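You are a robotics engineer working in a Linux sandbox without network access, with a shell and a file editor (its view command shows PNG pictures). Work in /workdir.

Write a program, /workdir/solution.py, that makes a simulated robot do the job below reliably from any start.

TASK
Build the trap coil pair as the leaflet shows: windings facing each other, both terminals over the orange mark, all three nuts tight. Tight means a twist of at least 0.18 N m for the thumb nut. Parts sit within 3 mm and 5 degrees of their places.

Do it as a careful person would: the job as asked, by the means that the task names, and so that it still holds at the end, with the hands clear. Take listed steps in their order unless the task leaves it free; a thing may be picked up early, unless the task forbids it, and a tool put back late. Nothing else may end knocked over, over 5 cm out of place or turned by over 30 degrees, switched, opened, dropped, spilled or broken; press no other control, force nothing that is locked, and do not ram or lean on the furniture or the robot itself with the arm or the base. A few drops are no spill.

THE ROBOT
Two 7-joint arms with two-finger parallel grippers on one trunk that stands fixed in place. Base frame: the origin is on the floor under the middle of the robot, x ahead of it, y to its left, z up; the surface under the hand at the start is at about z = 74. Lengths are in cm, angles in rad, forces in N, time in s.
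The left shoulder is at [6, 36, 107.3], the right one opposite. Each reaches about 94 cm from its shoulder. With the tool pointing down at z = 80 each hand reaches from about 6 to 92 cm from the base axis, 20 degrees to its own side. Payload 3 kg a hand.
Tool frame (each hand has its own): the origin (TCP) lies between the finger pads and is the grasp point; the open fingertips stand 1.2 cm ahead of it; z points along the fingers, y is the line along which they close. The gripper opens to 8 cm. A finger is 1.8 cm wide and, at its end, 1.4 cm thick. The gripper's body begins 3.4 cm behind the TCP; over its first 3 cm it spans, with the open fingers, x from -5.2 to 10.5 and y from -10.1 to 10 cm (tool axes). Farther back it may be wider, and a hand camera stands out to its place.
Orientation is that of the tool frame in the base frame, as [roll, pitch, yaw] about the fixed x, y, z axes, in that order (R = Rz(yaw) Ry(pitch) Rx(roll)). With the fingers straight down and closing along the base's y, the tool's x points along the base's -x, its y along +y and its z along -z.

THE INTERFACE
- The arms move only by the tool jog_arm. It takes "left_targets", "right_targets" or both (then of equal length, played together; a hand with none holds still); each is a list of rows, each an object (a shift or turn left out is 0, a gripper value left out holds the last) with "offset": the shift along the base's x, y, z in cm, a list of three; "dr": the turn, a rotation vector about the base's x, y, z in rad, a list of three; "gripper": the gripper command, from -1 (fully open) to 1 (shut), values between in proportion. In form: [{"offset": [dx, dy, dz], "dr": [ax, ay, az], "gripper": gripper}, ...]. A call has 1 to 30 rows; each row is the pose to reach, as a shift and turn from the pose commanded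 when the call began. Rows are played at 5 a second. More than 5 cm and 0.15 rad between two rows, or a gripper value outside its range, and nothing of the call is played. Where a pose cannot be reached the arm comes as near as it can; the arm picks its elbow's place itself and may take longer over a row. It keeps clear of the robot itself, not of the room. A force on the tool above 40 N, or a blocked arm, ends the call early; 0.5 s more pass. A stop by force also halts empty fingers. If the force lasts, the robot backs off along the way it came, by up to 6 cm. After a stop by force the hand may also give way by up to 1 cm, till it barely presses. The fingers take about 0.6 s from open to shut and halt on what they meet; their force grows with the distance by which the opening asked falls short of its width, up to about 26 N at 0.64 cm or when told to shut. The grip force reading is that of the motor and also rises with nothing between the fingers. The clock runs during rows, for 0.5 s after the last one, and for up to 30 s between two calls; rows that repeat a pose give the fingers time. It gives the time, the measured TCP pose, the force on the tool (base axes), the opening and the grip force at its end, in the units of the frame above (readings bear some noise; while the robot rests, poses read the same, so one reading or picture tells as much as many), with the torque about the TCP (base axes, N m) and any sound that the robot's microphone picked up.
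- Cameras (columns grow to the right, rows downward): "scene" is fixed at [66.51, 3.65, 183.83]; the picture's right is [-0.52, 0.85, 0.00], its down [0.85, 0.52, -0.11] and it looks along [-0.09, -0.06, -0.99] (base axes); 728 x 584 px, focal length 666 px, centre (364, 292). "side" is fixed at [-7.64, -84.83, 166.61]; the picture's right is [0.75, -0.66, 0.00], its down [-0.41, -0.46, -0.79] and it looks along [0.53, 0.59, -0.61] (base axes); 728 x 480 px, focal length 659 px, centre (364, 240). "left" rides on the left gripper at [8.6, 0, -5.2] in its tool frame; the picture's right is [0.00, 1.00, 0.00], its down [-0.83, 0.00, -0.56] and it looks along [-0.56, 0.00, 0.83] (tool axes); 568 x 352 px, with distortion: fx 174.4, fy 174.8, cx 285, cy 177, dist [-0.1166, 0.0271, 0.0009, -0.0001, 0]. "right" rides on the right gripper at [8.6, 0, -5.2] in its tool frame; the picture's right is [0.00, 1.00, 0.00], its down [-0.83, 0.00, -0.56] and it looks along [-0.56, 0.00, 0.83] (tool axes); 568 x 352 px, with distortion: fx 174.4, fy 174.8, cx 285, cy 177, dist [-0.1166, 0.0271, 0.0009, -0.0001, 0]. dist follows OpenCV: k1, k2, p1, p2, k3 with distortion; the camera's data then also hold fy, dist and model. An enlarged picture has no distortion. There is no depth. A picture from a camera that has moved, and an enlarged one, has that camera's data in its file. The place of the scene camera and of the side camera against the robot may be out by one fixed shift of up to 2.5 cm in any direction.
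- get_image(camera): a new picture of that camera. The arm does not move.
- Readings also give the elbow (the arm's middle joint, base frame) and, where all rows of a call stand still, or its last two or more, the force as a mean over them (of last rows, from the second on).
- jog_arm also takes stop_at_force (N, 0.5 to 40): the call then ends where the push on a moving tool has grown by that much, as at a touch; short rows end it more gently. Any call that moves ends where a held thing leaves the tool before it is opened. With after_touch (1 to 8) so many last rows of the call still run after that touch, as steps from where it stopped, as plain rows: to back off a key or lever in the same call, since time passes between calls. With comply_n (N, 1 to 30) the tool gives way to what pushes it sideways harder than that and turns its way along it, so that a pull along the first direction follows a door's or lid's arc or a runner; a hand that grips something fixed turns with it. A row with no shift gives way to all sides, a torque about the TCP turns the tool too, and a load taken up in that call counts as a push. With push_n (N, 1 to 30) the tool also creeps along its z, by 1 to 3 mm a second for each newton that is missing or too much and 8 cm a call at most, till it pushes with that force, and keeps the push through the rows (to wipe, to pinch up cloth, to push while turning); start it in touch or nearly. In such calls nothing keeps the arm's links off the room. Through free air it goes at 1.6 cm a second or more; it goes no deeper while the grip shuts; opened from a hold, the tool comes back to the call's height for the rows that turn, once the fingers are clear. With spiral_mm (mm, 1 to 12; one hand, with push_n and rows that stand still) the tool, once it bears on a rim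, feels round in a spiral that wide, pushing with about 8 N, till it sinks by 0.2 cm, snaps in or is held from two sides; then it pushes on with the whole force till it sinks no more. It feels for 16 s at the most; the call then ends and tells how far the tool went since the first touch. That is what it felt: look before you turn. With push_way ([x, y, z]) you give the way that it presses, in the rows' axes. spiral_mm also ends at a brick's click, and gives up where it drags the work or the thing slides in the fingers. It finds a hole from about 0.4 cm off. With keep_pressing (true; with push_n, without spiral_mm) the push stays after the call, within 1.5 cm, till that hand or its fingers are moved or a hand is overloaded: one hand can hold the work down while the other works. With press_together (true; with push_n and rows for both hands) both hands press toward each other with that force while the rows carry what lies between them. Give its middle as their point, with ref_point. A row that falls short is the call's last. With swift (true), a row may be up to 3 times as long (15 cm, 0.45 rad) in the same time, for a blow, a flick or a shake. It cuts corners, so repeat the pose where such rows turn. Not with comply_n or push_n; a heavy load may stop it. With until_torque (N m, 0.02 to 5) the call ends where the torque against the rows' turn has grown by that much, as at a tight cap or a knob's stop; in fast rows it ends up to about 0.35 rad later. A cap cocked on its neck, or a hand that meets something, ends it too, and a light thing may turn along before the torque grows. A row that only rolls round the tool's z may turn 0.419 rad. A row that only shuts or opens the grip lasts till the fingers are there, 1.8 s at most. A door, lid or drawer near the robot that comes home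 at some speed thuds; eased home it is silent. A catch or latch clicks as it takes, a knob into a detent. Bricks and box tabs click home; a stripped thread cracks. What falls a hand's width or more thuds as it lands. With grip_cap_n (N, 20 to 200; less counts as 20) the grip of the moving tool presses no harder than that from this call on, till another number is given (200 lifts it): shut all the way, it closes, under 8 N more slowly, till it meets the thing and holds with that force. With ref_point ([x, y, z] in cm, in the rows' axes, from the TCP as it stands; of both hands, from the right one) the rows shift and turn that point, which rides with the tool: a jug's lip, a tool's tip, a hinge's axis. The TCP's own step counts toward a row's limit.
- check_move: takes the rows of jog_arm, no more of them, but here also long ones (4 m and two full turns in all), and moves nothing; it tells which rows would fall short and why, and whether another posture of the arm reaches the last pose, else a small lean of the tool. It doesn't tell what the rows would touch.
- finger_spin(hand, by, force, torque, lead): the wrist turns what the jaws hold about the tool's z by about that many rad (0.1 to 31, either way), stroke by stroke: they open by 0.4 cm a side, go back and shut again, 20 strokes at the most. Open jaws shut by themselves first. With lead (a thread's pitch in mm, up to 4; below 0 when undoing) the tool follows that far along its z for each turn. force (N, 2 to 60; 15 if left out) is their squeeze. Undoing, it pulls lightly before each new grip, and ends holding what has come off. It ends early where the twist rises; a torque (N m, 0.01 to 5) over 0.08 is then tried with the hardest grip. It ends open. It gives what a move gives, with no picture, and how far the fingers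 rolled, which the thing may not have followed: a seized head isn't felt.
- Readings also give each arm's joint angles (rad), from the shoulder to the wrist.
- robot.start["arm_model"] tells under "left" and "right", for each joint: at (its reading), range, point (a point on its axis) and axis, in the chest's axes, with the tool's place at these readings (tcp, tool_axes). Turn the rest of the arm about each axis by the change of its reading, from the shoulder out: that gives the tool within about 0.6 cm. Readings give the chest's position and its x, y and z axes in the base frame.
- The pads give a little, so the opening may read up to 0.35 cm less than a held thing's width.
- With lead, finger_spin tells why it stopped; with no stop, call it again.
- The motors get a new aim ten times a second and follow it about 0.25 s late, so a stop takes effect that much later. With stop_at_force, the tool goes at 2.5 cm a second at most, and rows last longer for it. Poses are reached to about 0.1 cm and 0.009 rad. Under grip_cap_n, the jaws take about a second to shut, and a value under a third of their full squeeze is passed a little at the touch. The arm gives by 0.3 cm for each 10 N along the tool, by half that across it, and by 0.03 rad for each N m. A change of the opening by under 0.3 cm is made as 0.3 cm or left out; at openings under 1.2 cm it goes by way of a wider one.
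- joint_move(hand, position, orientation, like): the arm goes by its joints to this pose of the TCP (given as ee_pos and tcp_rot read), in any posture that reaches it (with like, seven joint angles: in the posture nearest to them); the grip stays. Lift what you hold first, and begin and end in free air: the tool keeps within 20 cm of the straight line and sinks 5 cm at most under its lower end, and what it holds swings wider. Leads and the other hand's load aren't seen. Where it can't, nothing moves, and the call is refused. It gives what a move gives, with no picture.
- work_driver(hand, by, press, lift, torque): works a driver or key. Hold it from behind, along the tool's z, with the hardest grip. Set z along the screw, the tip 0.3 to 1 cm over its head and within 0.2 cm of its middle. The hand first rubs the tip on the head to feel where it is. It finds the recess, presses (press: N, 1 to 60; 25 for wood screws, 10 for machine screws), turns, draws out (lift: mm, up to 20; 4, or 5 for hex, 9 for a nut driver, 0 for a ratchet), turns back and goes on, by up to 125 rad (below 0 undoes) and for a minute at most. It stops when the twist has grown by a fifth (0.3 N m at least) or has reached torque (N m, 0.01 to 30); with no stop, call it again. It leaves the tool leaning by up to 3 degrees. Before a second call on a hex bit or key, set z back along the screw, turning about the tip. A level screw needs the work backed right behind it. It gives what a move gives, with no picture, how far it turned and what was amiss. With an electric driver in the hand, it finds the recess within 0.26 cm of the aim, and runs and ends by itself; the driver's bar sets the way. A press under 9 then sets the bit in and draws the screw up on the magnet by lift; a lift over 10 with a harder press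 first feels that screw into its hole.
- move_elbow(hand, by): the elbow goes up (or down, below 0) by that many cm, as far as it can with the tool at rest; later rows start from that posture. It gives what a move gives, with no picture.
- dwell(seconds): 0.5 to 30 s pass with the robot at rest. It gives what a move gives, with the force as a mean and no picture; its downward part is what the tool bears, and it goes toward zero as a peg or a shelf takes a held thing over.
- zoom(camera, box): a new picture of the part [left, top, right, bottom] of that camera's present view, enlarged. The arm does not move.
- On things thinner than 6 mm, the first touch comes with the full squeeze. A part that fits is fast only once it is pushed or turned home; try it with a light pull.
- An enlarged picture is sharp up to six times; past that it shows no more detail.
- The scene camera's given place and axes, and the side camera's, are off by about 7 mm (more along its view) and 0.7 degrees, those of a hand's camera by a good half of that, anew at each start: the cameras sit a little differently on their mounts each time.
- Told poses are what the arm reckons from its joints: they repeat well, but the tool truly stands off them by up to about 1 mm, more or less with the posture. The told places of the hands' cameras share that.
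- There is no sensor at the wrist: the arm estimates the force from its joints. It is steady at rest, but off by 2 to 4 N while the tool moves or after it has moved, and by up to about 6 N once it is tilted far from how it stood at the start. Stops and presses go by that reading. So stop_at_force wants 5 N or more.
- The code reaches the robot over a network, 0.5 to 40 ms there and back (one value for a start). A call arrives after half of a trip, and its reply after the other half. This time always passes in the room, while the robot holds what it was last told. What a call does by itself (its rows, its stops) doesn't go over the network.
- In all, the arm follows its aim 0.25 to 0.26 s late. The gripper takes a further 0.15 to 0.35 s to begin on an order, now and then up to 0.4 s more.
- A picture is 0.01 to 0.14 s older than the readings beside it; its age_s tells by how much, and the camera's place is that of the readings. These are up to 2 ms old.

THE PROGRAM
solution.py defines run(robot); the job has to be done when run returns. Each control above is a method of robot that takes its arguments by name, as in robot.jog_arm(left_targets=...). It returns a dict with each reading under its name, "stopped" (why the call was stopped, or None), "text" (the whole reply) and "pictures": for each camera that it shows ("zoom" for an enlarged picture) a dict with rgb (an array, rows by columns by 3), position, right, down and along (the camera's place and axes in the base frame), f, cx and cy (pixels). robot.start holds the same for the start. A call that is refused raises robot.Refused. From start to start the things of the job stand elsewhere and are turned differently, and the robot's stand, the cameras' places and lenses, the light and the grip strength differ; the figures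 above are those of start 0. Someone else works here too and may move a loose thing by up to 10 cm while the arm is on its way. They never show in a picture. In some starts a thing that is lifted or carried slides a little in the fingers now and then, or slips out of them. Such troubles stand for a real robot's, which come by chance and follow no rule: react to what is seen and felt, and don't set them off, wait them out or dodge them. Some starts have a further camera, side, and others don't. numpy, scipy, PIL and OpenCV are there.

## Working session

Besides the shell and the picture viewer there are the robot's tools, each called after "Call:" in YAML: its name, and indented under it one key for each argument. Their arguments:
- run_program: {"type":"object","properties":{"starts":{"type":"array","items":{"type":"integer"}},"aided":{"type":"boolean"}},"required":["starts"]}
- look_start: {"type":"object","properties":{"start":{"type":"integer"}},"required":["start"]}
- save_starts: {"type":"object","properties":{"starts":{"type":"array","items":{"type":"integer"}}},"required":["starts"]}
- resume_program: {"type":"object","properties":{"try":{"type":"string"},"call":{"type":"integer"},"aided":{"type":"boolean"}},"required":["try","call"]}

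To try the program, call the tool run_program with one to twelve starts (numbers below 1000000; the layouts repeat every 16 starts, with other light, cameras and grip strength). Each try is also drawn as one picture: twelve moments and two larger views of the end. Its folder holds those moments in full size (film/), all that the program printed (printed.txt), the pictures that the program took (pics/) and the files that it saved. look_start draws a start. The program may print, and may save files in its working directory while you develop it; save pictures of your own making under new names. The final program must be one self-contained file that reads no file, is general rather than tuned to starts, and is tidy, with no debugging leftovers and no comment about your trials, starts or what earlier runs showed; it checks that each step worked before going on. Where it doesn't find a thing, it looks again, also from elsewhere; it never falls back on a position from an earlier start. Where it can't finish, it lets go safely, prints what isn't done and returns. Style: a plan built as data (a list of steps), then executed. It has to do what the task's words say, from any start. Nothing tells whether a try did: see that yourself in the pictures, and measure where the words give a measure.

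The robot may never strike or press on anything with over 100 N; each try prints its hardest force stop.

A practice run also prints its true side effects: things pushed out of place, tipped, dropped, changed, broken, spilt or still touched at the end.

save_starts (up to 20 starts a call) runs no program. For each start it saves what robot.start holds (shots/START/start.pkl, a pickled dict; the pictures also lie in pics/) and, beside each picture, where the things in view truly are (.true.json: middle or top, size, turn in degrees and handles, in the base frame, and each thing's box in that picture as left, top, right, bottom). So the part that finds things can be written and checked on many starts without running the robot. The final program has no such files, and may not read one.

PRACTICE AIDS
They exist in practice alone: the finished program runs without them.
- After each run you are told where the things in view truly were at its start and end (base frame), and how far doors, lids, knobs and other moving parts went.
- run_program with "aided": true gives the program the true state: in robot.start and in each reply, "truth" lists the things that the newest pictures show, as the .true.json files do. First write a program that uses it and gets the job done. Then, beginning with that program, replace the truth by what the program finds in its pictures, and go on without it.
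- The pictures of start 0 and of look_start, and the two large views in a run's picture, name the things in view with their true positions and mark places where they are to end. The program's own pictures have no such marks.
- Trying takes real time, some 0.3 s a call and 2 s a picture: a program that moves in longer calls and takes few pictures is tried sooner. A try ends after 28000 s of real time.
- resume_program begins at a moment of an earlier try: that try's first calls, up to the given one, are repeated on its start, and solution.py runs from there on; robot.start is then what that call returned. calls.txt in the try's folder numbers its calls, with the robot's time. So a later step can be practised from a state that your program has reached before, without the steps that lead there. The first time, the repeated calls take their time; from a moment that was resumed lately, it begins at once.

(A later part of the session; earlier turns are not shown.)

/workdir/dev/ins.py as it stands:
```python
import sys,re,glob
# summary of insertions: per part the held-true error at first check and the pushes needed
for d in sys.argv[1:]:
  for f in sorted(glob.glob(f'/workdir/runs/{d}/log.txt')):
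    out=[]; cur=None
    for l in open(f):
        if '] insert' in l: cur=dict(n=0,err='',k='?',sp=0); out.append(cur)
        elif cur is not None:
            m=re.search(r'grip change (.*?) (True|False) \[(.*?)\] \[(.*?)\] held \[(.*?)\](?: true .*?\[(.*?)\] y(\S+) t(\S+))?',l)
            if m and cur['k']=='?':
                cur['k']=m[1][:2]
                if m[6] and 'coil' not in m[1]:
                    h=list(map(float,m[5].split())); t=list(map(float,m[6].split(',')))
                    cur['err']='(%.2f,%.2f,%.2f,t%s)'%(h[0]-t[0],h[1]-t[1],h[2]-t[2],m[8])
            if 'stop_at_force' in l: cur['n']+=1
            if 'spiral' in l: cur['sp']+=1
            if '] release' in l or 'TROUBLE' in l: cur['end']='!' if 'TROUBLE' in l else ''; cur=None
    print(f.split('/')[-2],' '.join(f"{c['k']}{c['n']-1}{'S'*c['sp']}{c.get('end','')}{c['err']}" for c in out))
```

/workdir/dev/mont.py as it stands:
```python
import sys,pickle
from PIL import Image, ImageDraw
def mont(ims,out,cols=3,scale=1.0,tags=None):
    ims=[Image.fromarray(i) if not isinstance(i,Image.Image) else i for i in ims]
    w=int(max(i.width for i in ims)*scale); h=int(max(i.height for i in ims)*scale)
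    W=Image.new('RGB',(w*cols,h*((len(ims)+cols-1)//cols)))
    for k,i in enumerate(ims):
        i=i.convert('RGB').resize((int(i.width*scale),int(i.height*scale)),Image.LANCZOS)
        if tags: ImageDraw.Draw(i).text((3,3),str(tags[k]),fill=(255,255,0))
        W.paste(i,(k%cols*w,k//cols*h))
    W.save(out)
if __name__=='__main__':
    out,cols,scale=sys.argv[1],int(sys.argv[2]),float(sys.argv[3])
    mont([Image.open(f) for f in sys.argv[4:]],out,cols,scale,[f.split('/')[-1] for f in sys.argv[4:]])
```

Call:
run_program:
  starts: [36,38,39,40,41,42,43,44,46,47]
  aided: true

```text
start 36: the program ran to its end; ended at 1329 s after 643 calls; force stops 0; side effects: none; picture: runs/018_start36/film.png
truly, at the start (base frame, cm): coil base middle [52.6, -10.0, 79.2], turned 4.0 degrees; trap coil middle [53.0, 14.3, 74.9], turned -71.0 degrees; science cell middle [71.0, -29.2, 76.8], turned 159.0 degrees; trap coil middle [51.3, -28.2, 74.9], turned 99.0 degrees; coil spacer middle [71.7, 10.6, 77.9], turned -118.0 degrees; coil spacer middle [69.5, 6.3, 77.9], turned -118.0 degrees; coil spacer middle [67.2, 2.1, 77.9], turned -118.0 degrees; thumb nut middle [38.4, -2.9, 74.7], turned 163.0 degrees; thumb nut middle [65.2, -16.2, 74.7], turned 156.0 degrees; thumb nut middle [70.7, -9.1, 74.7], turned -174.0 degrees; green plug middle [58.1, 30.2, 74.6], turned -90.0 degrees; spacer stand middle [69.5, 6.3, 75.1], turned -118.0 degrees; green patch lead middle [47.1, 33.5, 74.3]; green plug middle [58.1, 36.8, 74.6], turned -90.0 degrees; red plug middle [58.1, 44.2, 74.6], turned -90.0 degrees
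truly, at the end (base frame, cm): coil base middle [52.6, -10.1, 79.2], turned 4.0 degrees; trap coil middle [52.6, -10.0, 76.4], turned 4.0 degrees; science cell middle [52.6, -10.6, 77.7], turned -176.0 degrees; trap coil middle [52.6, -10.0, 81.8], turned -176.0 degrees; coil spacer middle [52.2, -4.4, 79.1], turned -131.0 degrees; coil spacer middle [47.5, -14.0, 79.1], turned -116.0 degrees; coil spacer middle [58.2, -13.3, 79.1], turned -130.0 degrees; thumb nut middle [58.2, -13.3, 83.4], turned 115.0 degrees; thumb nut middle [47.5, -14.1, 83.4], turned 80.0 degrees; thumb nut middle [52.2, -4.4, 83.4], turned -163.0 degrees; red patch lead middle [47.1, 47.5, 74.3]; red plug middle [58.1, 50.8, 74.6], turned -90.0 degrees; red plug middle [58.1, 44.2, 74.6], turned -90.0 degrees; green patch lead middle [47.1, 33.5, 74.3]; green plug middle [58.1, 36.8, 74.6], turned -90.0 degrees; green plug middle [58.1, 30.2, 74.6], turned -90.0 degrees
The coil pair is built.

start 38: the program ran to its end; ended at 1402 s after 703 calls; force stops 0; side effects: none; picture: runs/018_start38/film.png
truly, at the start (base frame, cm): coil base middle [57.2, -9.3, 79.2], turned -99.0 degrees; trap coil middle [56.6, 13.4, 74.9], turned -4.0 degrees; science cell middle [43.1, -0.1, 76.8], turned 14.0 degrees; trap coil middle [55.9, -27.8, 74.9], turned 81.0 degrees; coil spacer middle [72.5, 14.6, 77.9], turned -114.0 degrees; coil spacer middle [70.5, 10.2, 77.9], turned -114.0 degrees; coil spacer middle [68.6, 5.8, 77.9], turned -114.0 degrees; thumb nut middle [70.4, -7.9, 74.7], turned 180.0 degrees; thumb nut middle [39.9, -22.2, 74.7], turned -3.0 degrees; thumb nut middle [45.0, -9.0, 74.7], turned -141.0 degrees; green plug middle [58.1, 30.2, 74.6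], turned -90.0 degrees; green plug middle [58.1, 36.8, 74.6], turned -90.0 degrees; spacer stand middle [70.5, 10.2, 75.1], turned -114.0 degrees; green patch lead middle [47.1, 33.5, 74.3]; red plug middle [58.1, 44.2, 74.6], turned -90.0 degrees; red plug middle [58.1, 50.8, 74.6], turned -90.0 degrees
truly, at the end (base frame, cm): coil base middle [57.1, -9.3, 79.2], turned -98.0 degrees; trap coil middle [57.1, -9.3, 76.4], turned -98.0 degrees; science cell middle [56.6, -9.2, 77.7], turned 81.0 degrees; trap coil middle [57.0, -9.3, 81.8], turned 82.0 degrees; coil spacer middle [62.7, -10.1, 79.1], turned -143.0 degrees; coil spacer middle [54.3, -3.5, 79.1], turned -127.0 degrees; coil spacer middle [52.7, -14.1, 79.1], turned -129.0 degrees; thumb nut middle [62.7, -10.1, 83.4], turned 55.0 degrees; thumb nut middle [52.7, -14.1, 83.4], turned 7.0 degrees; thumb nut middle [54.3, -3.5, 83.4], turned -145.0 degrees; red patch lead middle [47.1, 47.5, 74.3]; red plug middle [58.1, 50.8, 74.6], turned -90.0 degrees; red plug middle [58.1, 44.2, 74.6], turned -90.0 degrees; green patch lead middle [47.1, 33.5, 74.3]; green plug middle [58.1, 36.8, 74.6], turned -90.0 degrees; green plug middle [58.1, 30.2, 74.6], turned -90.0 degrees
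The coil pair is built.

start 39: the program ran to its end; ended at 1301 s after 627 calls; force stops 0; side effects: none; picture: runs/018_start39/film.png
truly, at the start (base frame, cm): coil base middle [65.1, -3.5, 79.2], turned -104.0 degrees; trap coil middle [58.9, 18.5, 74.9], turned 122.0 degrees; science cell middle [47.3, 3.0, 76.8], turned 35.0 degrees; trap coil middle [62.2, -23.1, 74.9], turned 82.0 degrees; coil spacer middle [74.0, 22.6, 77.9], turned -71.0 degrees; coil spacer middle [75.5, 18.1, 77.9], turned -71.0 degrees; coil spacer middle [77.1, 13.5, 77.9], turned -71.0 degrees; thumb nut middle [45.6, -10.4, 74.7], turned -145.0 degrees; thumb nut middle [74.2, -20.8, 74.7], turned -147.0 degrees; thumb nut middle [78.8, -10.4, 74.7], turned 87.0 degrees; green patch lead middle [52.1, 38.5, 74.3]; green plug middle [63.1, 35.2, 74.6], turned -90.0 degrees; spacer stand middle [75.5, 18.1, 75.1], turned -71.0 degrees; green plug middle [63.1, 41.8, 74.6], turned -90.0 degrees; red plug middle [63.1, 49.2, 74.6], turned -90.0 degrees; red patch lead middle [52.1, 52.5, 74.3]
truly, at the end (base frame, cm): coil base middle [65.1, -3.6, 79.2], turned -104.0 degrees; trap coil middle [65.1, -3.6, 76.4], turned -104.0 degrees; science cell middle [64.6, -3.5, 77.7], turned 76.0 degrees; trap coil middle [65.1, -3.6, 81.8], turned 76.0 degrees; coil spacer middle [60.4, -8.0, 79.1], turned -89.0 degrees; coil spacer middle [62.9, 2.5, 79.1], turned -89.0 degrees; coil spacer middle [70.7, -5.0, 79.1], turned -73.0 degrees; thumb nut middle [60.3, -8.0, 83.4], turned -140.0 degrees; thumb nut middle [62.9, 2.5, 83.4], turned 160.0 degrees; thumb nut middle [70.6, -5.0, 83.4], turned 123.0 degrees; red patch lead middle [52.1, 52.5, 74.3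]; green patch lead middle [52.1, 38.5, 74.3]; red plug middle [63.1, 49.2, 74.6], turned -90.0 degrees; red plug middle [63.1, 55.8, 74.6], turned -90.0 degrees; green plug middle [63.1, 41.8, 74.6], turned -90.0 degrees; green plug middle [63.1, 35.2, 74.6], turned -90.0 degrees
The coil pair is built.

start 40: the program ran to its end; ended at 1314 s after 633 calls; force stops 0; side effects: none; picture: runs/018_start40/film.png
truly, at the start (base frame, cm): coil base middle [67.3, 0.6, 79.2], turned -92.0 degrees; trap coil middle [58.7, 24.2, 74.9], turned -146.0 degrees; science cell middle [55.4, 8.7, 76.8], turned -154.0 degrees; trap coil middle [69.8, -18.6, 74.9], turned 76.0 degrees; coil spacer middle [78.6, 15.7, 77.9], turned -85.0 degrees; coil spacer middle [79.0, 10.9, 77.9], turned -85.0 degrees; coil spacer middle [79.4, 6.1, 77.9], turned -85.0 degrees; thumb nut middle [81.8, -20.1, 74.7], turned 90.0 degrees; thumb nut middle [81.7, -8.9, 74.7], turned 72.0 degrees; thumb nut middle [55.4, -14.7, 74.7], turned 156.0 degrees; green patch lead middle [57.1, 43.5, 74.3]; green plug middle [68.1, 40.2, 74.6], turned -90.0 degrees
truly, at the end (base frame, cm): coil base middle [67.2, 0.6, 79.2], turned -92.0 degrees; trap coil middle [67.2, 0.6, 76.4], turned -92.0 degrees; science cell middle [66.7, 0.6, 77.7], turned 88.0 degrees; trap coil middle [67.2, 0.6, 81.8], turned 88.0 degrees; coil spacer middle [72.9, 0.4, 79.1], turned -61.0 degrees; coil spacer middle [63.8, 6.1, 79.1], turned -92.0 degrees; coil spacer middle [63.4, -4.6, 79.1], turned -136.0 degrees; thumb nut middle [63.8, 6.1, 83.4], turned 56.0 degrees; thumb nut middle [72.9, 0.4, 83.4], turned 71.0 degrees; thumb nut middle [63.4, -4.6, 83.4], turned 141.0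 degrees; red patch lead middle [57.1, 57.5, 74.3]; green patch lead middle [57.1, 43.5, 74.3]; red plug middle [68.1, 54.2, 74.6], turned -90.0 degrees; green plug middle [68.1, 46.8, 74.6], turned -90.0 degrees; red plug middle [68.1, 60.8, 74.6], turned -90.0 degrees; green plug middle [68.1, 40.2, 74.6], turned -90.0 degrees
put on nut 1: the nut is not where it was
The coil pair is built.

start 41: the program ran to its end; ended at 1512 s after 703 calls; force stops 0; side effects: none; picture: runs/018_start41/film.png
truly, at the start (base frame, cm): coil base middle [60.3, 2.6, 79.2], turned -66.0 degrees; trap coil middle [49.6, 30.4, 74.9], turned -97.0 degrees; science cell middle [45.2, 5.2, 76.8], turned 17.0 degrees; trap coil middle [54.0, -17.1, 74.9], turned 89.0 degrees; coil spacer middle [62.1, 26.7, 77.9], turned -71.0 degrees; coil spacer middle [63.7, 22.2, 77.9], turned -71.0 degrees; coil spacer middle [65.2, 17.6, 77.9], turned -71.0 degrees; thumb nut middle [46.1, -7.1, 74.7], turned 57.0 degrees; thumb nut middle [44.1, -23.5, 74.7], turned -93.0 degrees; thumb nut middle [68.5, -15.8, 74.7], turned -113.0 degrees; green plug middle [58.1, 40.2, 74.6], turned -90.0 degrees; spacer stand middle [63.7, 22.2, 75.1], turned -71.0 degrees; green patch lead middle [47.1, 43.5, 74.3]; green plug middle [58.1, 46.8, 74.6], turned -90.0 degrees; red plug middle [58.1, 54.2, 74.6], turned -90.0 degrees; red patch lead middle [47.1, 57.5, 74.3]
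truly, at the end (base frame, cm): coil base middle [60.2, 2.6, 79.2], turned -66.0 degrees; trap coil middle [60.2, 2.6, 76.4], turned -66.0 degrees; science cell middle [59.8, 2.4, 77.7], turned -156.0 degrees; trap coil middle [60.2, 2.7, 81.8], turned 114.0 degrees; coil spacer middle [65.4, 4.9, 79.1], turned -78.0 degrees; coil spacer middle [59.0, -3.7, 79.1], turned -95.0 degrees; coil spacer middle [54.8, 6.1, 79.1], turned -92.0 degrees; thumb nut middle [59.1, -3.7, 83.4], turned 76.0 degrees; thumb nut middle [54.8, 6.1, 83.4], turned -102.0 degrees; thumb nut middle [65.4, 4.9, 83.4], turned -146.0 degrees; red patch lead middle [47.1, 57.5, 74.3]; green patch lead middle [47.1, 43.5, 74.3]; red plug middle [58.1, 54.2, 74.6], turned -90.0 degrees; green plug middle [58.1, 46.8, 74.6], turned -90.0 degrees; red plug middle [58.1, 60.8, 74.6], turned -90.0 degrees; green plug middle [58.1, 40.2, 74.6], turned -90.0 degrees
put on the upper coil: the upper coil slipped out of the right hand
put on the upper coil: the upper coil slipped out of the right hand
The coil pair is built.

start 42: the program ran to its end; ended at 1306 s after 656 calls; force stops 0; side effects: none; picture: runs/018_start42/film.png
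truly, at the start (base frame, cm): coil base middle [57.3, -6.1, 79.2], turned -96.0 degrees; trap coil middle [55.0, 17.5, 74.9], turned -17.0 degrees; science cell middle [70.0, -14.8, 76.8], turned 64.0 degrees; trap coil middle [56.7, -24.6, 74.9], turned 96.0 degrees; coil spacer middle [72.1, 20.0, 77.9], turned -106.0 degrees; coil spacer middle [70.8, 15.4, 77.9], turned -106.0 degrees; coil spacer middle [69.5, 10.8, 77.9], turned -106.0 degrees; thumb nut middle [43.1, -7.8, 74.7], turned -6.0 degrees; thumb nut middle [77.7, -31.3, 74.7], turned 21.0 degrees; thumb nut middle [68.2, -24.6, 74.7], turned -16.0 degrees; green plug middle [58.1, 30.2, 74.6], turned -90.0 degrees; green plug middle [58.1, 36.8, 74.6], turned -90.0 degrees; green patch lead middle [47.1, 33.5, 74.3]; spacer stand middle [70.8, 15.4, 75.1], turned -106.0 degrees; red plug middle [58.1, 44.2, 74.6], turned -90.0 degrees; red patch lead middle [47.1, 47.5, 74.3]
truly, at the end (base frame, cm): coil base middle [57.3, -6.1, 79.2], turned -96.0 degrees; trap coil middle [57.2, -6.2, 76.4], turned -96.0 degrees; science cell middle [56.8, -6.1, 77.7], turned 174.0 degrees; trap coil middle [57.3, -6.1, 81.8], turned 84.0 degrees; coil spacer middle [62.9, -6.7, 79.1], turned -125.0 degrees; coil spacer middle [54.2, -0.5, 79.1], turned -125.0 degrees; coil spacer middle [53.1, -11.1, 79.1], turned -125.0 degrees; thumb nut middle [53.1, -11.1, 83.4], turned 53.0 degrees; thumb nut middle [62.9, -6.7, 83.4], turned -4.0 degrees; thumb nut middle [54.2, -0.4, 83.4], turned -18.0 degrees; red patch lead middle [47.1, 47.5, 74.3]; red plug middle [58.1, 50.8, 74.6], turned -90.0 degrees; red plug middle [58.1, 44.2, 74.6], turned -90.0 degrees; green patch lead middle [47.1, 33.5, 74.3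]; green plug middle [58.1, 36.8, 74.6], turned -90.0 degrees; green plug middle [58.1, 30.2, 74.6], turned -90.0 degrees
The coil pair is built.

start 43: the program ran to its end; ended at 160 s after 87 calls; force stops 0; side effects: none; picture: runs/018_start43/film.png
truly, at the start (base frame, cm): coil base middle [53.0, 5.6, 79.2], turned 5.0 degrees; trap coil middle [60.9, 23.7, 74.9], turned -170.0 degrees; science cell middle [70.9, 2.6, 76.8], turned -119.0 degrees; trap coil middle [66.0, -21.4, 74.9], turned 72.0 degrees; coil spacer middle [81.2, 18.9, 77.9], turned -121.0 degrees; coil spacer middle [78.8, 14.8, 77.9], turned -121.0 degrees; coil spacer middle [76.3, 10.6, 77.9], turned -121.0 degrees; thumb nut middle [66.1, -4.5, 74.7], turned -167.0 degrees; thumb nut middle [80.4, -12.1, 74.7], turned -105.0 degrees; thumb nut middle [53.5, -15.6, 74.7], turned -159.0 degrees; green patch lead middle [52.1, 38.5, 74.3]; green plug middle [63.1, 35.2, 74.6], turned -90.0 degrees; green plug middle [63.1, 41.8, 74.6], turned -90.0 degrees; red patch lead middle [52.1, 52.5, 74.3]; red plug middle [63.1, 49.2, 74.6], turned -90.0 degrees
truly, at the end (base frame, cm): coil base middle [53.0, 5.6, 79.2], turned 5.0 degrees; trap coil middle [60.9, 23.7, 74.9], turned -170.0 degrees; science cell middle [70.9, 2.6, 76.8], turned -119.0 degrees; trap coil middle [66.0, -21.4, 74.9], turned 72.0 degrees; coil spacer middle [81.2, 18.9, 77.9], turned -121.0 degrees; coil spacer middle [78.8, 14.8, 77.9], turned -121.0 degrees; coil spacer middle [76.3, 10.6, 77.9], turned -121.0 degrees; thumb nut middle [66.1, -4.5, 74.7], turned -167.0 degrees; thumb nut middle [80.4, -12.1, 74.7], turned -105.0 degrees; thumb nut middle [53.5, -15.6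, 74.7], turned -159.0 degrees; red patch lead middle [52.1, 52.5, 74.3]; green patch lead middle [52.1, 38.5, 74.3]; red plug middle [63.1, 49.2, 74.6], turned -90.0 degrees; red plug middle [63.1, 55.8, 74.6], turned -90.0 degrees; green plug middle [63.1, 41.8, 74.6], turned -90.0 degrees; green plug middle [63.1, 35.2, 74.6], turned -90.0 degrees
calibrate the left camera: the lower coil is not where it was
calibrate the left camera: the lower coil is not where it was
calibrate the left camera: the lower coil is not where it was
calibrate the left camera: the lower coil is not where it was
calibrate the left camera: the lower coil is not where it was
calibrate the left camera: the lower coil is not where it was
calibrate the left camera: the lower coil is not where it was
Not done: calibrate the left camera; calibrate the right camera; align the scene camera; put on the lower coil; put on the cell; put on spacer 1; put on spacer 2; put on spacer 3; put on the upper coil; put on nut 1; put on nut 2; put on nut 3; tighten nut 1; tighten nut 2; tighten nut 3; take the hands away

start 44: the program ran to its end; ended at 1292 s after 653 calls; force stops 0; side effects: none; picture: runs/018_start44/film.png
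truly, at the start (base frame, cm): coil base middle [62.6, 7.1, 79.2], turned -86.0 degrees; trap coil middle [57.8, 25.2, 74.9], turned 91.0 degrees; science cell middle [46.6, 6.6, 76.8], turned -150.0 degrees; trap coil middle [59.2, -14.0, 74.9], turned 88.0 degrees; coil spacer middle [68.2, 29.4, 77.9], turned -91.0 degrees; coil spacer middle [68.1, 24.6, 77.9], turned -91.0 degrees; coil spacer middle [68.0, 19.8, 77.9], turned -91.0 degrees; thumb nut middle [44.1, 1.2, 74.7], turned -79.0 degrees; thumb nut middle [78.9, -16.4, 74.7], turned 160.0 degrees; thumb nut middle [40.8, -7.9, 74.7], turned 30.0 degrees; spacer stand middle [68.1, 24.6, 75.1], turned -91.0 degrees; green plug middle [58.1, 45.2, 74.6], turned -90.0 degrees; green patch lead middle [47.1, 48.5, 74.3]; green plug middle [58.1, 51.8, 74.6], turned -90.0 degrees; coil leaflet middle [85.0, 13.5, 87.3], turned -97.0 degrees; red plug middle [58.1, 59.2, 74.6], turned -90.0 degrees
truly, at the end (base frame, cm): coil base middle [62.6, 7.2, 79.2], turned -86.0 degrees; trap coil middle [62.5, 7.2, 76.4], turned -86.0 degrees; science cell middle [62.1, 7.1, 77.7], turned 94.0 degrees; trap coil middle [62.6, 7.2, 81.8], turned 94.0 degrees; coil spacer middle [68.2, 7.5, 79.1], turned -116.0 degrees; coil spacer middle [58.6, 12.3, 79.1], turned -113.0 degrees; coil spacer middle [59.3, 1.6, 79.1], turned -114.0 degrees; thumb nut middle [58.6, 12.3, 83.4], turned -128.0 degrees; thumb nut middle [68.3, 7.5, 83.4], turned 156.0 degrees; thumb nut middle [59.3, 1.6, 83.4], turned -26.0 degrees; green patch lead middle [47.1, 48.5, 74.3]; red patch lead middle [47.1, 62.5, 74.3]; green plug middle [58.1, 51.8, 74.6], turned -90.0 degrees; green plug middle [58.1, 45.2, 74.6], turned -90.0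 degrees; red plug middle [58.1, 59.2, 74.6], turned -90.0 degrees; red plug middle [58.0, 65.8, 74.6], turned -90.0 degrees
The coil pair is built.

start 46: the program ran to its end; ended at 1324 s after 687 calls; force stops 0; side effects: none; picture: runs/018_start46/film.png
truly, at the start (base frame, cm): coil base middle [66.3, -10.9, 79.2], turned 0.0 degrees; trap coil middle [61.5, 11.4, 74.9], turned 18.0 degrees; science cell middle [48.2, -16.5, 76.8], turned 92.0 degrees; trap coil middle [59.6, -28.2, 74.9], turned 95.0 degrees; coil spacer middle [77.2, 9.9, 77.9], turned -104.0 degrees; coil spacer middle [76.0, 5.3, 77.9], turned -104.0 degrees; coil spacer middle [74.8, 0.6, 77.9], turned -104.0 degrees; thumb nut middle [76.2, -31.9, 74.7], turned 141.0 degrees; thumb nut middle [78.9, -12.4, 74.7], turned 20.0 degrees; thumb nut middle [47.7, -21.3, 74.7], turned 83.0 degrees; green plug middle [63.1, 30.2, 74.6], turned -90.0 degrees; green plug middle [63.1, 36.8, 74.6], turned -90.0 degrees; green patch lead middle [52.1, 33.5, 74.3]; spacer stand middle [76.0, 5.3, 75.1], turned -104.0 degrees; red plug middle [63.1, 44.2, 74.6], turned -90.0 degrees; red plug middle [63.1, 50.8, 74.6], turned -90.0 degrees
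truly, at the end (base frame, cm): coil base middle [66.2, -10.9, 79.2], turned 0.0 degrees; trap coil middle [66.2, -10.9, 76.4], turned 0.0 degrees; science cell middle [66.3, -11.4, 77.7], turned 90.0 degrees; trap coil middle [66.2, -11.0, 81.8], turned -180.0 degrees; coil spacer middle [66.2, -5.2, 79.1], turned -134.0 degrees; coil spacer middle [60.8, -14.5, 79.1], turned -77.0 degrees; coil spacer middle [71.6, -14.6, 79.1], turned -116.0 degrees; thumb nut middle [66.2, -5.2, 83.4], turned 94.0 degrees; thumb nut middle [60.9, -14.5, 83.4], turned -93.0 degrees; thumb nut middle [71.6, -14.5, 83.4], turned 24.0 degrees; red patch lead middle [52.1, 47.5, 74.3]; green patch lead middle [52.1, 33.5, 74.3]; red plug middle [63.1, 50.8, 74.6], turned -90.0 degrees; red plug middle [63.1, 44.2, 74.6], turned -90.0 degrees; green plug middle [63.1, 36.8, 74.6], turned -90.0 degrees; green plug middle [63.1, 30.2, 74.6], turned -90.0 degrees
put on the upper coil: the upper coil slipped out of the right hand
The coil pair is built.

start 47: the program ran to its end; ended at 1628 s after 767 calls; force stops 0; side effects: none; picture: runs/018_start47/film.png
truly, at the start (base frame, cm): coil base middle [59.3, -7.8, 79.2], turned -33.0 degrees; trap coil middle [48.5, 17.4, 74.9], turned 32.0 degrees; science cell middle [39.8, -3.9, 76.8], turned -90.0 degrees; trap coil middle [53.1, -27.5, 74.9], turned 99.0 degrees; coil spacer middle [65.0, 22.5, 77.9], turned -89.0 degrees; coil spacer middle [65.1, 17.7, 77.9], turned -89.0 degrees; coil spacer middle [65.1, 12.9, 77.9], turned -89.0 degrees; thumb nut middle [64.5, 7.2, 74.7], turned -102.0 degrees; thumb nut middle [66.7, -24.3, 74.7], turned 11.0 degrees; thumb nut middle [74.4, -23.6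, 74.7], turned 49.0 degrees; spacer stand middle [65.1, 17.7, 75.1], turned -89.0 degrees; green plug middle [58.1, 30.2, 74.6], turned -90.0 degrees; green plug middle [58.1, 36.8, 74.6], turned -90.0 degrees; green patch lead middle [47.1, 33.5, 74.3]; red plug middle [58.1, 44.2, 74.6], turned -90.0 degrees
truly, at the end (base frame, cm): coil base middle [59.4, -7.9, 79.2], turned -33.0 degrees; trap coil middle [59.4, -7.9, 76.4], turned -34.0 degrees; science cell middle [59.1, -8.3, 77.7], turned -123.0 degrees; trap coil middle [59.4, -7.9, 81.8], turned 147.0 degrees; coil spacer middle [62.5, -3.2, 79.1], turned 140.0 degrees; coil spacer middle [52.9, -8.0, 79.1], turned -107.0 degrees; coil spacer middle [61.9, -13.9, 79.1], turned -78.0 degrees; thumb nut middle [61.9, -13.9, 83.4], turned -169.0 degrees; thumb nut middle [52.9, -8.0, 83.4], turned -25.0 degrees; thumb nut middle [62.5, -3.2, 83.4], turned 37.0 degrees; red patch lead middle [47.1, 47.5, 74.3]; red plug middle [58.1, 50.8, 74.6], turned -90.0 degrees; red plug middle [58.1, 44.2, 74.6], turned -90.0 degrees; green patch lead middle [47.1, 33.5, 74.3]; green plug middle [58.1, 36.8, 74.6], turned -90.0 degrees; green plug middle [58.1, 30.2, 74.6], turned -90.0 degrees
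put on the upper coil: the upper coil slipped out of the right hand
put on the upper coil: the upper coil slipped out of the right hand
The coil pair is built.
```

```bash
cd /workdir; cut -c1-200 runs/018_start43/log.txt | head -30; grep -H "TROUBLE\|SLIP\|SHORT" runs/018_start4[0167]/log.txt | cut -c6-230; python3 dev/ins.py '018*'
```

```text
[0] == calibrate the left camera
[6]  fit 001_search_upper_coil [ 67.18 -21.37  73.96] [   0.    0. -107.] d[ 0.38 -0.47 -0.04] r[  -0.   -0. -107.] e0.91 c0.89 s1.00 m0.85 0.6s
[6]  fit 002_search_lower_coil [62.05 24.08 74.  ] [   0.     0.  -169.4] d[-0.25 -0.32  0.  ] r[  -0.    -0.  -169.4] e0.89 c0.82 s1.00 m0.79 0.7s
[11]  fit 003_calibrate_lower_coil [60.72 24.85 74.93] [  -0.3    0.4 -169.6] d[-1.33  0.77  0.93] r[ 0.4 -0.3 -0.2] e0.81 c0.79 s1.00 m0.70 0.4s
[14]  fit 004_calibrate_lower_coil [61.46 24.31 74.79] [  -0.1    1.4 -169.7] d[ 0.74 -0.53  0.79] r[ 0.4 -1.4 -0.1] e0.65 c0.72 s1.00 m0.54 0.5s
[17]  fit 005_calibrate_lower_coil [61.44 24.32 74.84] [  -0.9    1.1 -169.8] d[ 0.72 -0.53  0.84] r[ 1.1 -0.9 -0.2] e0.69 c0.75 s1.00 m0.58 0.5s
[24]  fit 006_calibrate_lower_coil [60.71 24.13 74.2 ] [   0.3    1.7 -173.5] d[-0.01 -0.72  0.2 ] r[-0.1 -1.8 -3.9] e0.38 c0.73 s1.00 m0.32 0.5s
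[24] TROUBLE Trouble('the lower coil is not where it was') calibrate < act
[24] == making safe
[27] == calibrate the left camera
[31]   joint_move left None [-0.162, -0.513, -0.271, 2.648, -0.161, 0.998, -0.312]
[35]  fit 007_calibrate_lower_coil [60.7  24.83 74.93] [  -0.4    0.4 -169.5] d[-1.18  0.85  0.93] r[ 0.5 -0.3 -1.2] e0.83 c0.80 s1.00 m0.73 0.2s
[38]  fit 008_calibrate_lower_coil [61.42 24.33 74.9 ] [  -0.2    0.3 -169.8] d[ 0.72 -0.5   0.9 ] r[ 0.2 -0.3 -0.3] e0.81 c0.71 s1.00 m0.67 0.5s
[40]  fit 009_calibrate_lower_coil [61.45 24.3  74.67] [  -0.6    2.4 -169.3] d[ 0.74 -0.53  0.67] r[ 1.1 -2.2  0.2] e0.54 c0.73 s1.00 m0.45 0.5s
[48]  fit 010_calibrate_lower_coil [60.18 24.14 74.53] [  -0.3   -2.6 -170.4] d[-0.52 -0.7   0.53] r[-0.1  2.6 -0.9] e0.40 c0.77 s1.00 m0.34 0.6s
[48] TROUBLE Trouble('the lower coil is not where it was') calibrate < act
[48] == making safe
[51] == calibrate the left camera
[55]   joint_move left None [-0.162, -0.511, -0.271, 2.648, -0.155, 0.997, -0.312]
[59]  fit 011_calibrate_lower_coil [60.72 24.88 74.92] [  -0.4    0.2 -169.6] d[-1.19  0.86  0.92] r[ 0.4 -0.2  0.6] e0.81 c0.81 s1.00 m0.72 0.5s
[63]  fit 012_calibrate_lower_coil [61.45 24.32 74.94] [  -0.1    0.3 -169.8] d[ 0.73 -0.56  0.94] r[ 0.2 -0.3 -0.2] e0.79 c0.72 s1.00 m0.66 0.5s
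[65]  fit 013_calibrate_lower_coil [61.47 24.32 74.82] [  -0.7    1.5 -169.5] d[ 0.75 -0.56  0.82] r[ 0.9 -1.4  0. ] e0.63 c0.75 s1.00 m0.53 0.5s
[72]  fit 014_calibrate_lower_coil [60.83 24.18 74.07] [   0.2    2.5 -164.1] d[ 0.11 -0.69  0.07] r[ 0.4 -2.4  5.4] e0.38 c0.73 s1.00 m0.32 0.5s
[72] TROUBLE Trouble('the lower coil is not where it was') calibrate < act
[72] == making safe
[75] == calibrate the left camera
[79]   joint_move left None [-0.162, -0.515, -0.271, 2.651, -0.159, 0.993, -0.309]
[83]  fit 015_calibrate_lower_coil [60.71 24.84 74.95] [  -0.3    0.3 -169.6] d[-1.22  0.8   0.95] r[ 0.4 -0.2 -2.4] e0.82 c0.81 s1.00 m0.73 0.4s
[87]  fit 016_calibrate_lower_coil [61.42 24.31 74.9 ] [  -0.4    0.4 -169.8] d[ 0.71 -0.53  0.9 ] r[ 0.5 -0.3 -0.1] e0.82 c0.72 s1.00 m0.68 0.6s
[89]  fit 017_calibrate_lower_coil [60.94 24.39 74.24] [   0.    -1.1 -168.5] d[ 0.22 -0.45  0.24] r[-0.3  1.1  1.2] e0.35 c0.73 s1.00 m0.29 0.5s
018_start40/log.txt:[389] TROUBLE Trouble('the nut is not where it was') measure < approach < pick < g < mount
018_start41/log.txt:[364] SLIP upper coil tool [ 55.13 -20.45  78.08   0.     0.     3.63] since grip 2.4 from [ 55.11 -20.46  75.62] ['glide', '_gl2', 'move', 'pick', 'g']
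018_start41/log.txt:[366] SLIP now 
018_start41/log.txt:[366] TROUBLE Trouble('the upper coil slipped out of the right hand') read < _rd2 < jog < glide < _gl2
018_start41/log.txt:[400] SLIP upper coil tool [ 55.24 -20.42  78.06  -0.    -0.     3.64] since grip 2.3 from [ 55.27 -20.42  75.64] ['glide', '_gl2', 'move', 'pick', 'g']
018_start41/log.txt:[402] SLIP now [60.3, 2.6, 76.4]y-66.0t0 [54.1, -17.2, 74.9]y89.0t180
018_start41/log.txt:[402] TROUBLE Trouble('the upper coil slipped out of the right hand') read < _rd2 < jog < glide < _gl2
018_start46/log.txt:[221]   SHORT [66.2  -5.11 81.11 -0.   -0.    1.57] [66.22 -5.12 81.81  0.   -0.    1.57] str 64.3 ['left_joint angles: [0.443, 0.89, 0.204, 1.398, -0.213, 0.874, -0.864]']
018_start46/log.txt:[360] SLIP upper coil tool [ 61.29 -31.2   86.26   0.     0.     3.75] since grip 3.7 from [ 61.31 -31.27  75.59] ['glide', '_gl2', 'move', 'travel', 'insert']
018_start46/log.txt:[362] SLIP now [66.2, -10.9, 76.4]y0.0t0 [61.1, -29.6, 74.9]y92.0t180
018_start46/log.txt:[362] TROUBLE Trouble('the upper coil slipped out of the right hand') read < _rd2 < jog < glide < _gl2
018_start47/log.txt:[370] SLIP upper coil tool [ 54.93 -30.45  87.68   0.     0.     3.82] since grip 4.4 from [ 54.93 -30.47  75.61] ['glide', '_gl2', 'move', 'travel', 'insert']
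018_start47/log.txt:[372] SLIP now [59.3, -7.8, 76.4]y-33.0t0 [54.1, -28.7, 74.9]y97.0t180
018_start47/log.txt:[372] TROUBLE Trouble('the upper coil slipped out of the right hand') read < _rd2 < jog < glide < _gl2
018_start47/log.txt:[398] SLIP upper coil tool [ 55.9  -31.61  84.96  -0.     0.     3.8 ] since grip 3.8 from [ 55.87 -31.63  75.59] ['glide', '_gl2', 'move', 'travel', 'insert']
018_start47/log.txt:[400] SLIP now [59.3, -7.8, 76.4]y-33.0t0 [54.7, -29.1, 74.9]y96.0t180
018_start47/log.txt:[400] TROUBLE Trouble('the upper coil slipped out of the right hand') read < _rd2 < jog < glide < _gl2
018_start36 lo2 ce1(0.00,0.06,0.00,t0) sp2(0.06,-0.04,-0.01,t0) sp2(-0.04,-0.02,-0.03,t0) sp2(-0.03,-0.02,-0.03,t0) up1 nu1(-0.02,0.03,0.03,t0) nu1(-0.01,0.07,-0.05,t0) nu1(0.03,-0.01,0.01,t0)
018_start38 lo2 ce2(-0.08,-0.02,0.01,t1) sp2(0.00,0.05,0.02,t0) sp2(-0.06,0.06,-0.02,t1) sp2(-0.02,0.05,0.03,t0) up2 nu1(-0.01,0.08,-0.01,t0) nu1(0.07,0.02,-0.03,t1) nu1(0.02,0.08,-0.04,t0)
018_start39 lo2 ce1(-0.08,0.09,0.04,t1) sp2(-0.06,0.02,-0.02,t1) sp2(0.00,-0.06,0.04,t0) sp2(-0.03,0.00,0.03,t0) up2 nu1(-0.02,0.17,0.08,t0) nu1(-0.08,0.07,0.03,t0) nu1(-0.14,0.10,0.05,t0)
018_start40 lo2 ce1(-0.02,0.00,0.07,t0) sp2(0.01,-0.03,-0.02,t1) sp2(-0.01,0.01,-0.05,t0) sp2(-0.02,-0.02,-0.02,t1) up1 nu1(0.10,0.04,-0.01,t0) nu1(0.10,0.10,-0.02,t0) nu1(0.06,0.04,-0.05,t1)
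018_start41 lo2 ce2(0.06,0.08,-0.08,t1) sp3(0.08,0.04,0.04,t0) sp2(0.04,0.01,0.00,t1) sp2(0.07,-0.05,-0.04,t0) up1 nu2(0.00,0.03,0.05,t0) nu1(-0.02,0.02,-0.01,t0) nu1(-0.07,-0.06,0.02,t0)
018_start42 lo3S ce1(-0.03,0.00,-0.03,t0) sp3(0.00,0.03,0.01,t0) sp2(0.01,0.03,0.02,t1) sp2(0.04,0.00,0.00,t0) up1 nu3S(0.01,-0.06,0.00,t0) nu3S(0.02,0.01,-0.01,t0) nu1(-0.01,0.01,-0.06,t0)
018_start43 
018_start44 lo2 ce1(-0.03,-0.10,-0.03,t0) sp2(0.01,-0.12,-0.04,t0) sp3(-0.02,0.00,-0.02,t1) sp2(0.00,-0.04,0.03,t0) up1 nu1(-0.08,-0.01,0.06,t0) nu2(0.04,-0.03,-0.05,t0) nu1(0.03,0.07,0.01,t0)
018_start46 lo2 ce1(0.10,0.06,-0.02,t1) sp3(0.01,0.02,0.04,t1) sp3(-0.01,0.00,0.01,t0) sp3(0.03,0.05,0.02,t1) ?-1! up1 nu1(0.03,0.04,0.03,t0) nu1(0.02,0.07,-0.01,t0) nu1(-0.01,-0.03,0.03,t0)
018_start47 lo2 ce1(-0.02,0.10,-0.03,t0) sp2(0.02,0.04,-0.03,t0) sp2(0.04,0.07,-0.01,t0) sp2(-0.05,0.01,0.00,t0) ?-1! ?-1! up1 nu1(0.01,0.07,-0.01,t0) nu1(0.06,0.17,-0.02,t0) nu1(0.08,0.19,-0.05,t0)
```

```bash
cd /workdir && awk '/== put on the upper coil/{f=1} /== put on nut 1/{f=0} f' runs/018_start41/log.txt | grep -v "confirm\|joint_move\|best_move" | cut -c1-210; grep -h "grip change upper" runs/01[78]*/log.txt | cut -c1-170
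```

```text
[335] == put on the upper coil
[341] pick right upper coil [ 53.39 -17.18  74.  ] [  0.    0.  -91.7] tool [ 55.17 -20.48  75.6    0.     0.     3.64]
[344]    r 2  [39.97, -52.0, 103.98] [3.141, -0.002, -3.14] F [-0.9, -0.1, 0.0] Tz 0.12 op 4.29    
[347]  fit 068_measure_upper_coil [ 53.4  -17.16  74.  ] [  0.    0.  -91.7] d[0.01 0.03 0.  ] r[ 0.  0. -0.] e0.71 c0.94 s1.00 m0.68 0.4s
[354]    r 12 {'stop_at_force': 12} [55.12, -20.51, 78.41] [3.14, 0.002, -2.648] F [-0.1, -0.1, 0.7] Tz 0.14 op 4.29    
[354]  fit 069_measure_upper_coil [ 53.38 -17.18  74.  ] [  0.    0.  -91.7] d[-0.02 -0.02  0.  ] r[ 0.  0. -0.] e0.78 c0.94 s0.92 m0.75 0.3s
[359]    r 13 {'stop_at_force': 12} [55.26, -20.49, 75.61] [-3.134, -0.002, -2.647] F [-1.3, 0.6, 1.2] Tz 0.21 op 4.29    
[361]    r 2  [55.11, -20.46, 75.62] [3.135, -0.003, -2.653] F [-1.0, -1.6, 0.0] Tz 0.13 op 2.82    
[361]  fit 070_measure_upper_coil [ 53.38 -17.12  74.  ] [  0.    0.  -91.6] d[-0.    0.06  0.  ] r[0.  0.  0.1] e0.72 c0.84 s0.88 m0.65 0.3s
[361]  fit 071_fit_in_hand_upper_coil [ 53.38 -17.11  73.99] [  0.    0.  -91.6] d[ 0.    0.   -0.01] r[ 0. -0.  0.] e0.74 c0.85 s0.88 m0.67 0.1s
[364]    r 7  [55.13, -20.45, 78.08] [3.14, -0.002, -2.653] F [-1.0, 0.2, -1.8] Tz 0.02 op 0.0 stopped in row 7 (right hand): the held thing left the tool; the commanded    
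[364] SLIP upper coil tool [ 55.13 -20.45  78.08   0.     0.     3.63] since grip 2.4 from [ 55.11 -20.46  75.62] ['glide', '_gl2', 'move', 'pick', 'g']
[366] SLIP now 
[366] TROUBLE Trouble('the upper coil slipped out of the right hand') read < _rd2 < jog < glide < _gl2
[366] == making safe
[368]    r 2  [55.13, -20.45, 78.08] [3.14, -0.002, -2.655] F [-1.1, 0.0, -1.7] Tz 0.02 op 3.61    
[371] == put on the upper coil
[374]  fit 072_search_upper_coil [ 53.48 -17.17  73.91] [  0.    0.  -91.2] d[ 0.38 -0.67 -0.09] r[ -0.   -0.  -91.2] e0.93 c0.89 s1.00 m0.87 0.9s
[374] pick right upper coil [ 53.45 -17.15  74.  ] [  0.    0.  -91.2] tool [ 55.25 -20.43  75.6    0.     0.     3.64]
[378]    r 2  [39.96, -51.99, 104.01] [3.14, 0.003, -3.14] F [0.6, 0.0, -1.9] Tz 0.14 op 4.29    
[381]  fit 073_measure_upper_coil [ 53.5  -17.14  74.  ] [  0.    0.  -91.4] d[0.05 0.01 0.  ] r[ 0.   0.  -0.2] e0.70 c0.94 s1.00 m0.67 0.5s
[387]    r 12 {'stop_at_force': 12} [55.29, -20.42, 78.43] [-3.14, -0.003, -2.641] F [-0.8, 0.6, -0.2] Tz 0.15 op 4.29    
[387]  fit 074_measure_upper_coil [ 53.48 -17.13  74.  ] [  0.    0.  -91.3] d[-0.02  0.01  0.  ] r[0. 0. 0.] e0.75 c0.95 s0.92 m0.72 0.4s
[393]    r 13 {'stop_at_force': 12} [55.28, -20.37, 75.53] [-3.141, 0.003, -2.639] F [-0.8, 1.0, -0.7] Tz 0.09 op 4.29    
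[397]    r 2  [55.27, -20.42, 75.64] [-3.141, -0.002, -2.641] F [-0.1, 0.0, -0.1] Tz 0.1 op 2.84    
[397]  fit 075_measure_upper_coil [ 53.48 -17.08  74.  ] [  0.   0. -92.] d[0.   0.05 0.  ] r[ 0.   0.  -0.6] e0.74 c0.85 s0.88 m0.67 0.4s
[397]  fit 076_fit_in_hand_upper_coil [ 53.48 -17.1   74.02] [ -0.1  -0.  -92.1] d[-0.   -0.02  0.02] r[-0.   0.1 -0.1] e0.76 c0.85 s0.88 m0.69 0.1s
[400]    r 7  [55.24, -20.42, 78.06] [-3.137, 0.002, -2.64] F [-1.0, 0.8, -2.1] Tz 0.04 op 0.0 stopped in row 7 (right hand): the held thing left the tool; the commanded    
[400] SLIP upper coil tool [ 55.24 -20.42  78.06  -0.    -0.     3.64] since grip 2.3 from [ 55.27 -20.42  75.64] ['glide', '_gl2', 'move', 'pick', 'g']
[402] SLIP now [60.3, 2.6, 76.4]y-66.0t0 [54.1, -17.2, 74.9]y89.0t180
[402] TROUBLE Trouble('the upper coil slipped out of the right hand') read < _rd2 < jog < glide < _gl2
[402] == making safe
[403]    r 2  [55.25, -20.42, 78.04] [-3.137, 0.002, -2.64] F [-1.2, 0.9, -2.0] Tz 0.03 op 3.61    
[406] == put on the upper coil
[410]  fit 077_search_upper_coil [ 53.52 -17.22  74.05] [  0.    0.  -91.5] d[ 0.42 -0.72  0.05] r[ -0.   -0.  -91.5] e0.93 c0.93 s1.00 m0.89 0.7s
[410] pick right upper coil [ 53.54 -17.23  74.  ] [  0.    0.  -91.5] tool [ 55.33 -20.53  75.6    0.     0.     3.64]
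[414]    r 2  [39.9, -52.01, 103.99] [3.14, 0.002, 3.141] F [-0.8, 0.2, -1.2] Tz 0.16 op 4.29    
[417]  fit 078_measure_upper_coil [ 53.57 -17.21  74.  ] [  0.    0.  -91.6] d[0.03 0.02 0.  ] r[ 0.   0.  -0.1] e0.71 c0.94 s1.00 m0.68 0.4s
[423]    r 12 {'stop_at_force': 12} [55.32, -20.58, 78.48] [-3.141, 0.007, -2.644] F [-0.4, 0.3, 1.0] Tz 0.18 op 4.29    
[423]  fit 079_measure_upper_coil [ 53.58 -17.24  74.  ] [  0.    0.  -91.6] d[ 0.01 -0.02  0.  ] r[0.  0.  0.1] e0.77 c0.95 s0.92 m0.74 0.4s
[428]    r 13 {'stop_at_force': 12} [55.34, -20.48, 75.61] [3.138, -0.002, -2.644] F [0.0, 0.4, -0.6] Tz 0.08 op 4.29    
[433]    r 2  [55.35, -20.48, 75.64] [3.14, -0.003, -2.64] F [-1.3, -0.9, -0.8] Tz 0.07 op 2.82    
[433]  fit 080_measure_upper_coil [ 53.55 -17.14  74.  ] [  0.    0.  -91.5] d[-0.02  0.1   0.  ] r[0.  0.  0.1] e0.69 c0.85 s0.88 m0.63 0.3s
[433]  fit 081_fit_in_hand_upper_coil [ 53.56 -17.16  74.02] [ -0.    0.1 -91.7] d[ 0.01 -0.02  0.02] r[ 0.1  0.  -0.2] e0.77 c0.84 s0.88 m0.69 0.1s
[436] insert 
[443]  fit 082_measure_assembly [59.76  2.34 74.  ] [  0.    0.  -66.3] d[-0.09  0.05  0.  ] r[ 0.   0.  -0.2] e0.78 c0.73 s0.93 m0.66 0.9s
[443]  fit 083_fit_in_hand_upper_coil [58.27  8.41 85.87] [  0.9  -1.7 -66.4] d[ 0.05 -0.02 -0.15] r[-1.1 -1.4 -0. ] e0.71 c0.79 s0.88 m0.62 0.3s
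[443]   grip change upper coil True [-0.02 -0.02  0.14] [1.8 0.  0. ] held [58.66  8.63 86.76] true trap coil [58.7, 8.6, 86.8] y114.0 t178
[449]    r 6 {'stop_at_force': 10} [62.77, 0.03, 85.31] [3.11, -0.002, -2.201] F [-0.3, 0.1, -3.7] Tz 0.17 op 2.82    
[454]    r 12 {'stop_at_force': 7} [62.85, 0.07, 82.54] [3.102, -0.002, -2.201] F [-0.9, -0.4, -3.2] Tz 0.07 op 2.82 stopped in row 11 (right hand): the force on the tool changed by as much as   
[454] release 
[455]    r 2  [62.85, 0.09, 82.55] [3.107, -0.007, -2.201] F [-1.1, -0.7, -0.9] Tz 0.01 op 3.92    
[459]  fit 084_height_over_seat_assembly [59.74  2.29 74.  ] [  0.    0.  -66.3] d[-0.02 -0.05  0.  ] r[0. 0. 0.] e0.80 c0.74 s0.28 m0.67 0.6s
[459]  fit 085_height_over_seat_upper_coil [59.79  2.33 80.88] [ -0.2  -0.1 -66.3] d[ 0.05  0.04 -0.32] r[-0.2  0.1 -0. ] e0.75 c0.92 s0.93 m0.72 0.2s
[459]   height upper coil -0.02 
[420]   grip change upper coil True [-0.02  0.    0.1 ] [ 1.1 -0.   0.1] held [58.63  3.23 86.81] true trap coil [58.8, 3.0, 86.8] y78.0 t179
[519]   grip change upper coil True [-0.02  0.    0.04] [ 0.3 -0.1  0. ] held [71.86 -1.79 86.93] true trap coil [71.9, -1.8, 86.9] y101.0 t180
[403]   grip change upper coil True [-0.04  0.03  0.37] [-4.9 -3.8  0.8] held [57.61  0.92 86.53] true trap coil [57.6, 0.9, 86.6] y-92.0 t174
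[411]   grip change upper coil True [ 0.  0. -0.] [ 0.  0. -0.] held [58.54 -5.29 83.93] true trap coil [58.5, -5.3, 83.9] y-92.0 t180
[413]   grip change upper coil True [-0.03  0.02  0.08] [-1.  -2.1  0.2] held [58.61 -5.53 83.66] true trap coil [58.6, -5.6, 83.7] y-92.0 t177
[350]   grip change upper coil True [-0.03  0.01  0.13] [ 1.4 -0.1  0.1] held [56.41  1.33 86.74] true trap coil [56.4, 1.4, 86.8] y86.0 t179
[360]   grip change upper coil True [-0.   -0.    0.23] [0.4 0.1 0. ] held [55.13 -4.99 83.79] true trap coil [55.1, -5.0, 83.8] y86.0 t180
[362]   grip change upper coil True [-0.01  0.    0.05] [0.6 0.  0.1] held [48.13 -5.26 86.87] true trap coil [48.1, -5.4, 86.9] y174.0 t179
[371]   grip change upper coil True [-0.   -0.01  0.  ] [0.2 0.1 0. ] held [54.35 -6.71 83.82] true trap coil [54.3, -6.8, 83.8] y173.0 t180
[372]   grip change upper coil True [ 0. -0. -0.] [-0. -0. -0.] held [54.31 -6.73 83.81] true trap coil [54.3, -6.8, 83.8] y173.0 t180
[442]   grip change upper coil True [-0.01  0.01  0.01] [ 0.2 -0.   0.1] held [ 62.34 -10.25  86.85] true trap coil [62.2, -10.3, 86.8] y-152.0 t180
[450]   grip change upper coil True [-0.02 -0.01  0.02] [ 0.2 -0.4  0. ] held [68.35 -7.99 83.82] true trap coil [68.3, -8.0, 83.8] y-152.0 t180
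[452]   grip change upper coil True [ 0. -0.  0.] [ 0.1  0.  -0. ] held [68.34 -8.01 83.8 ] true trap coil [68.2, -8.1, 83.8] y-152.0 t180
[365]   grip change upper coil True [ 0. -0. -0.] [ 0.2  0.1 -0.1] held [46.29 -9.41 86.87] true trap coil [46.3, -9.4, 86.8] y-176.0 t180
[368]   grip change upper coil True [-0.01  0.01  0.02] [-0.1 -0.  -0. ] held [59.1  -3.12 86.84] true trap coil [59.1, -3.2, 86.9] y81.0 t180
[379]   grip change upper coil True [ 0.   -0.01  0.03] [0.5 0.5 0.1] held [57.12 -9.3  82.33] true trap coil [57.1, -9.4, 82.3] y81.0 t179
[370]   grip change upper coil True [ 0.  0. -0.] [-0. -0. -0.] held [67.51  2.36 86.9 ] true trap coil [67.6, 2.3, 86.9] y76.0 t180
[379]   grip change upper coil True [ 0.   -0.    0.02] [0.1 0.  0. ] held [65.08 -3.46 83.73] true trap coil [65.2, -3.5, 83.7] y76.0 t180
[357]   grip change upper coil True [-0.02 -0.05  0.32] [3.8 0.3 0.3] held [68.49  6.75 86.62] true trap coil [68.5, 6.7, 86.6] y87.0 t176
[443]   grip change upper coil True [-0.02 -0.02  0.14] [1.8 0.  0. ] held [58.66  8.63 86.76] true trap coil [58.7, 8.6, 86.8] y114.0 t178
[376]   grip change upper coil True [-0.02  0.03  0.03] [ 0.1 -0.  -0.1] held [58.82  0.13 86.9 ] true trap coil [58.8, 0.2, 86.9] y84.0 t180
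[370]   grip change upper coil True [-0.03  0.03  0.02] [ 0.1 -0.1  0. ] held [63.07 13.56 86.92] true trap coil [63.1, 13.5, 86.9] y94.0 t180
[399]   grip change upper coil True [-0.03 -0.03  0.29] [ 3.5 -0.2  0.1] held [59.95 -9.83 86.57] true trap coil [60.0, -9.8, 86.6] y180.0 t176
[437]   grip change upper coil True [-0.03 -0.1   0.63] [ 7.5 -0.8  0.4] held [54.51 -3.47 86.32] true trap coil [54.6, -3.5, 86.3] y146.0 t173
```

```bash
cd /workdir && python3 dev/mont.py /tmp/m.png 3 0.8 runs/018_start43/dbg_00[3456]*.jpg runs/018_start43/dbg_01[04]*.jpg
```

```text
(no output)
```

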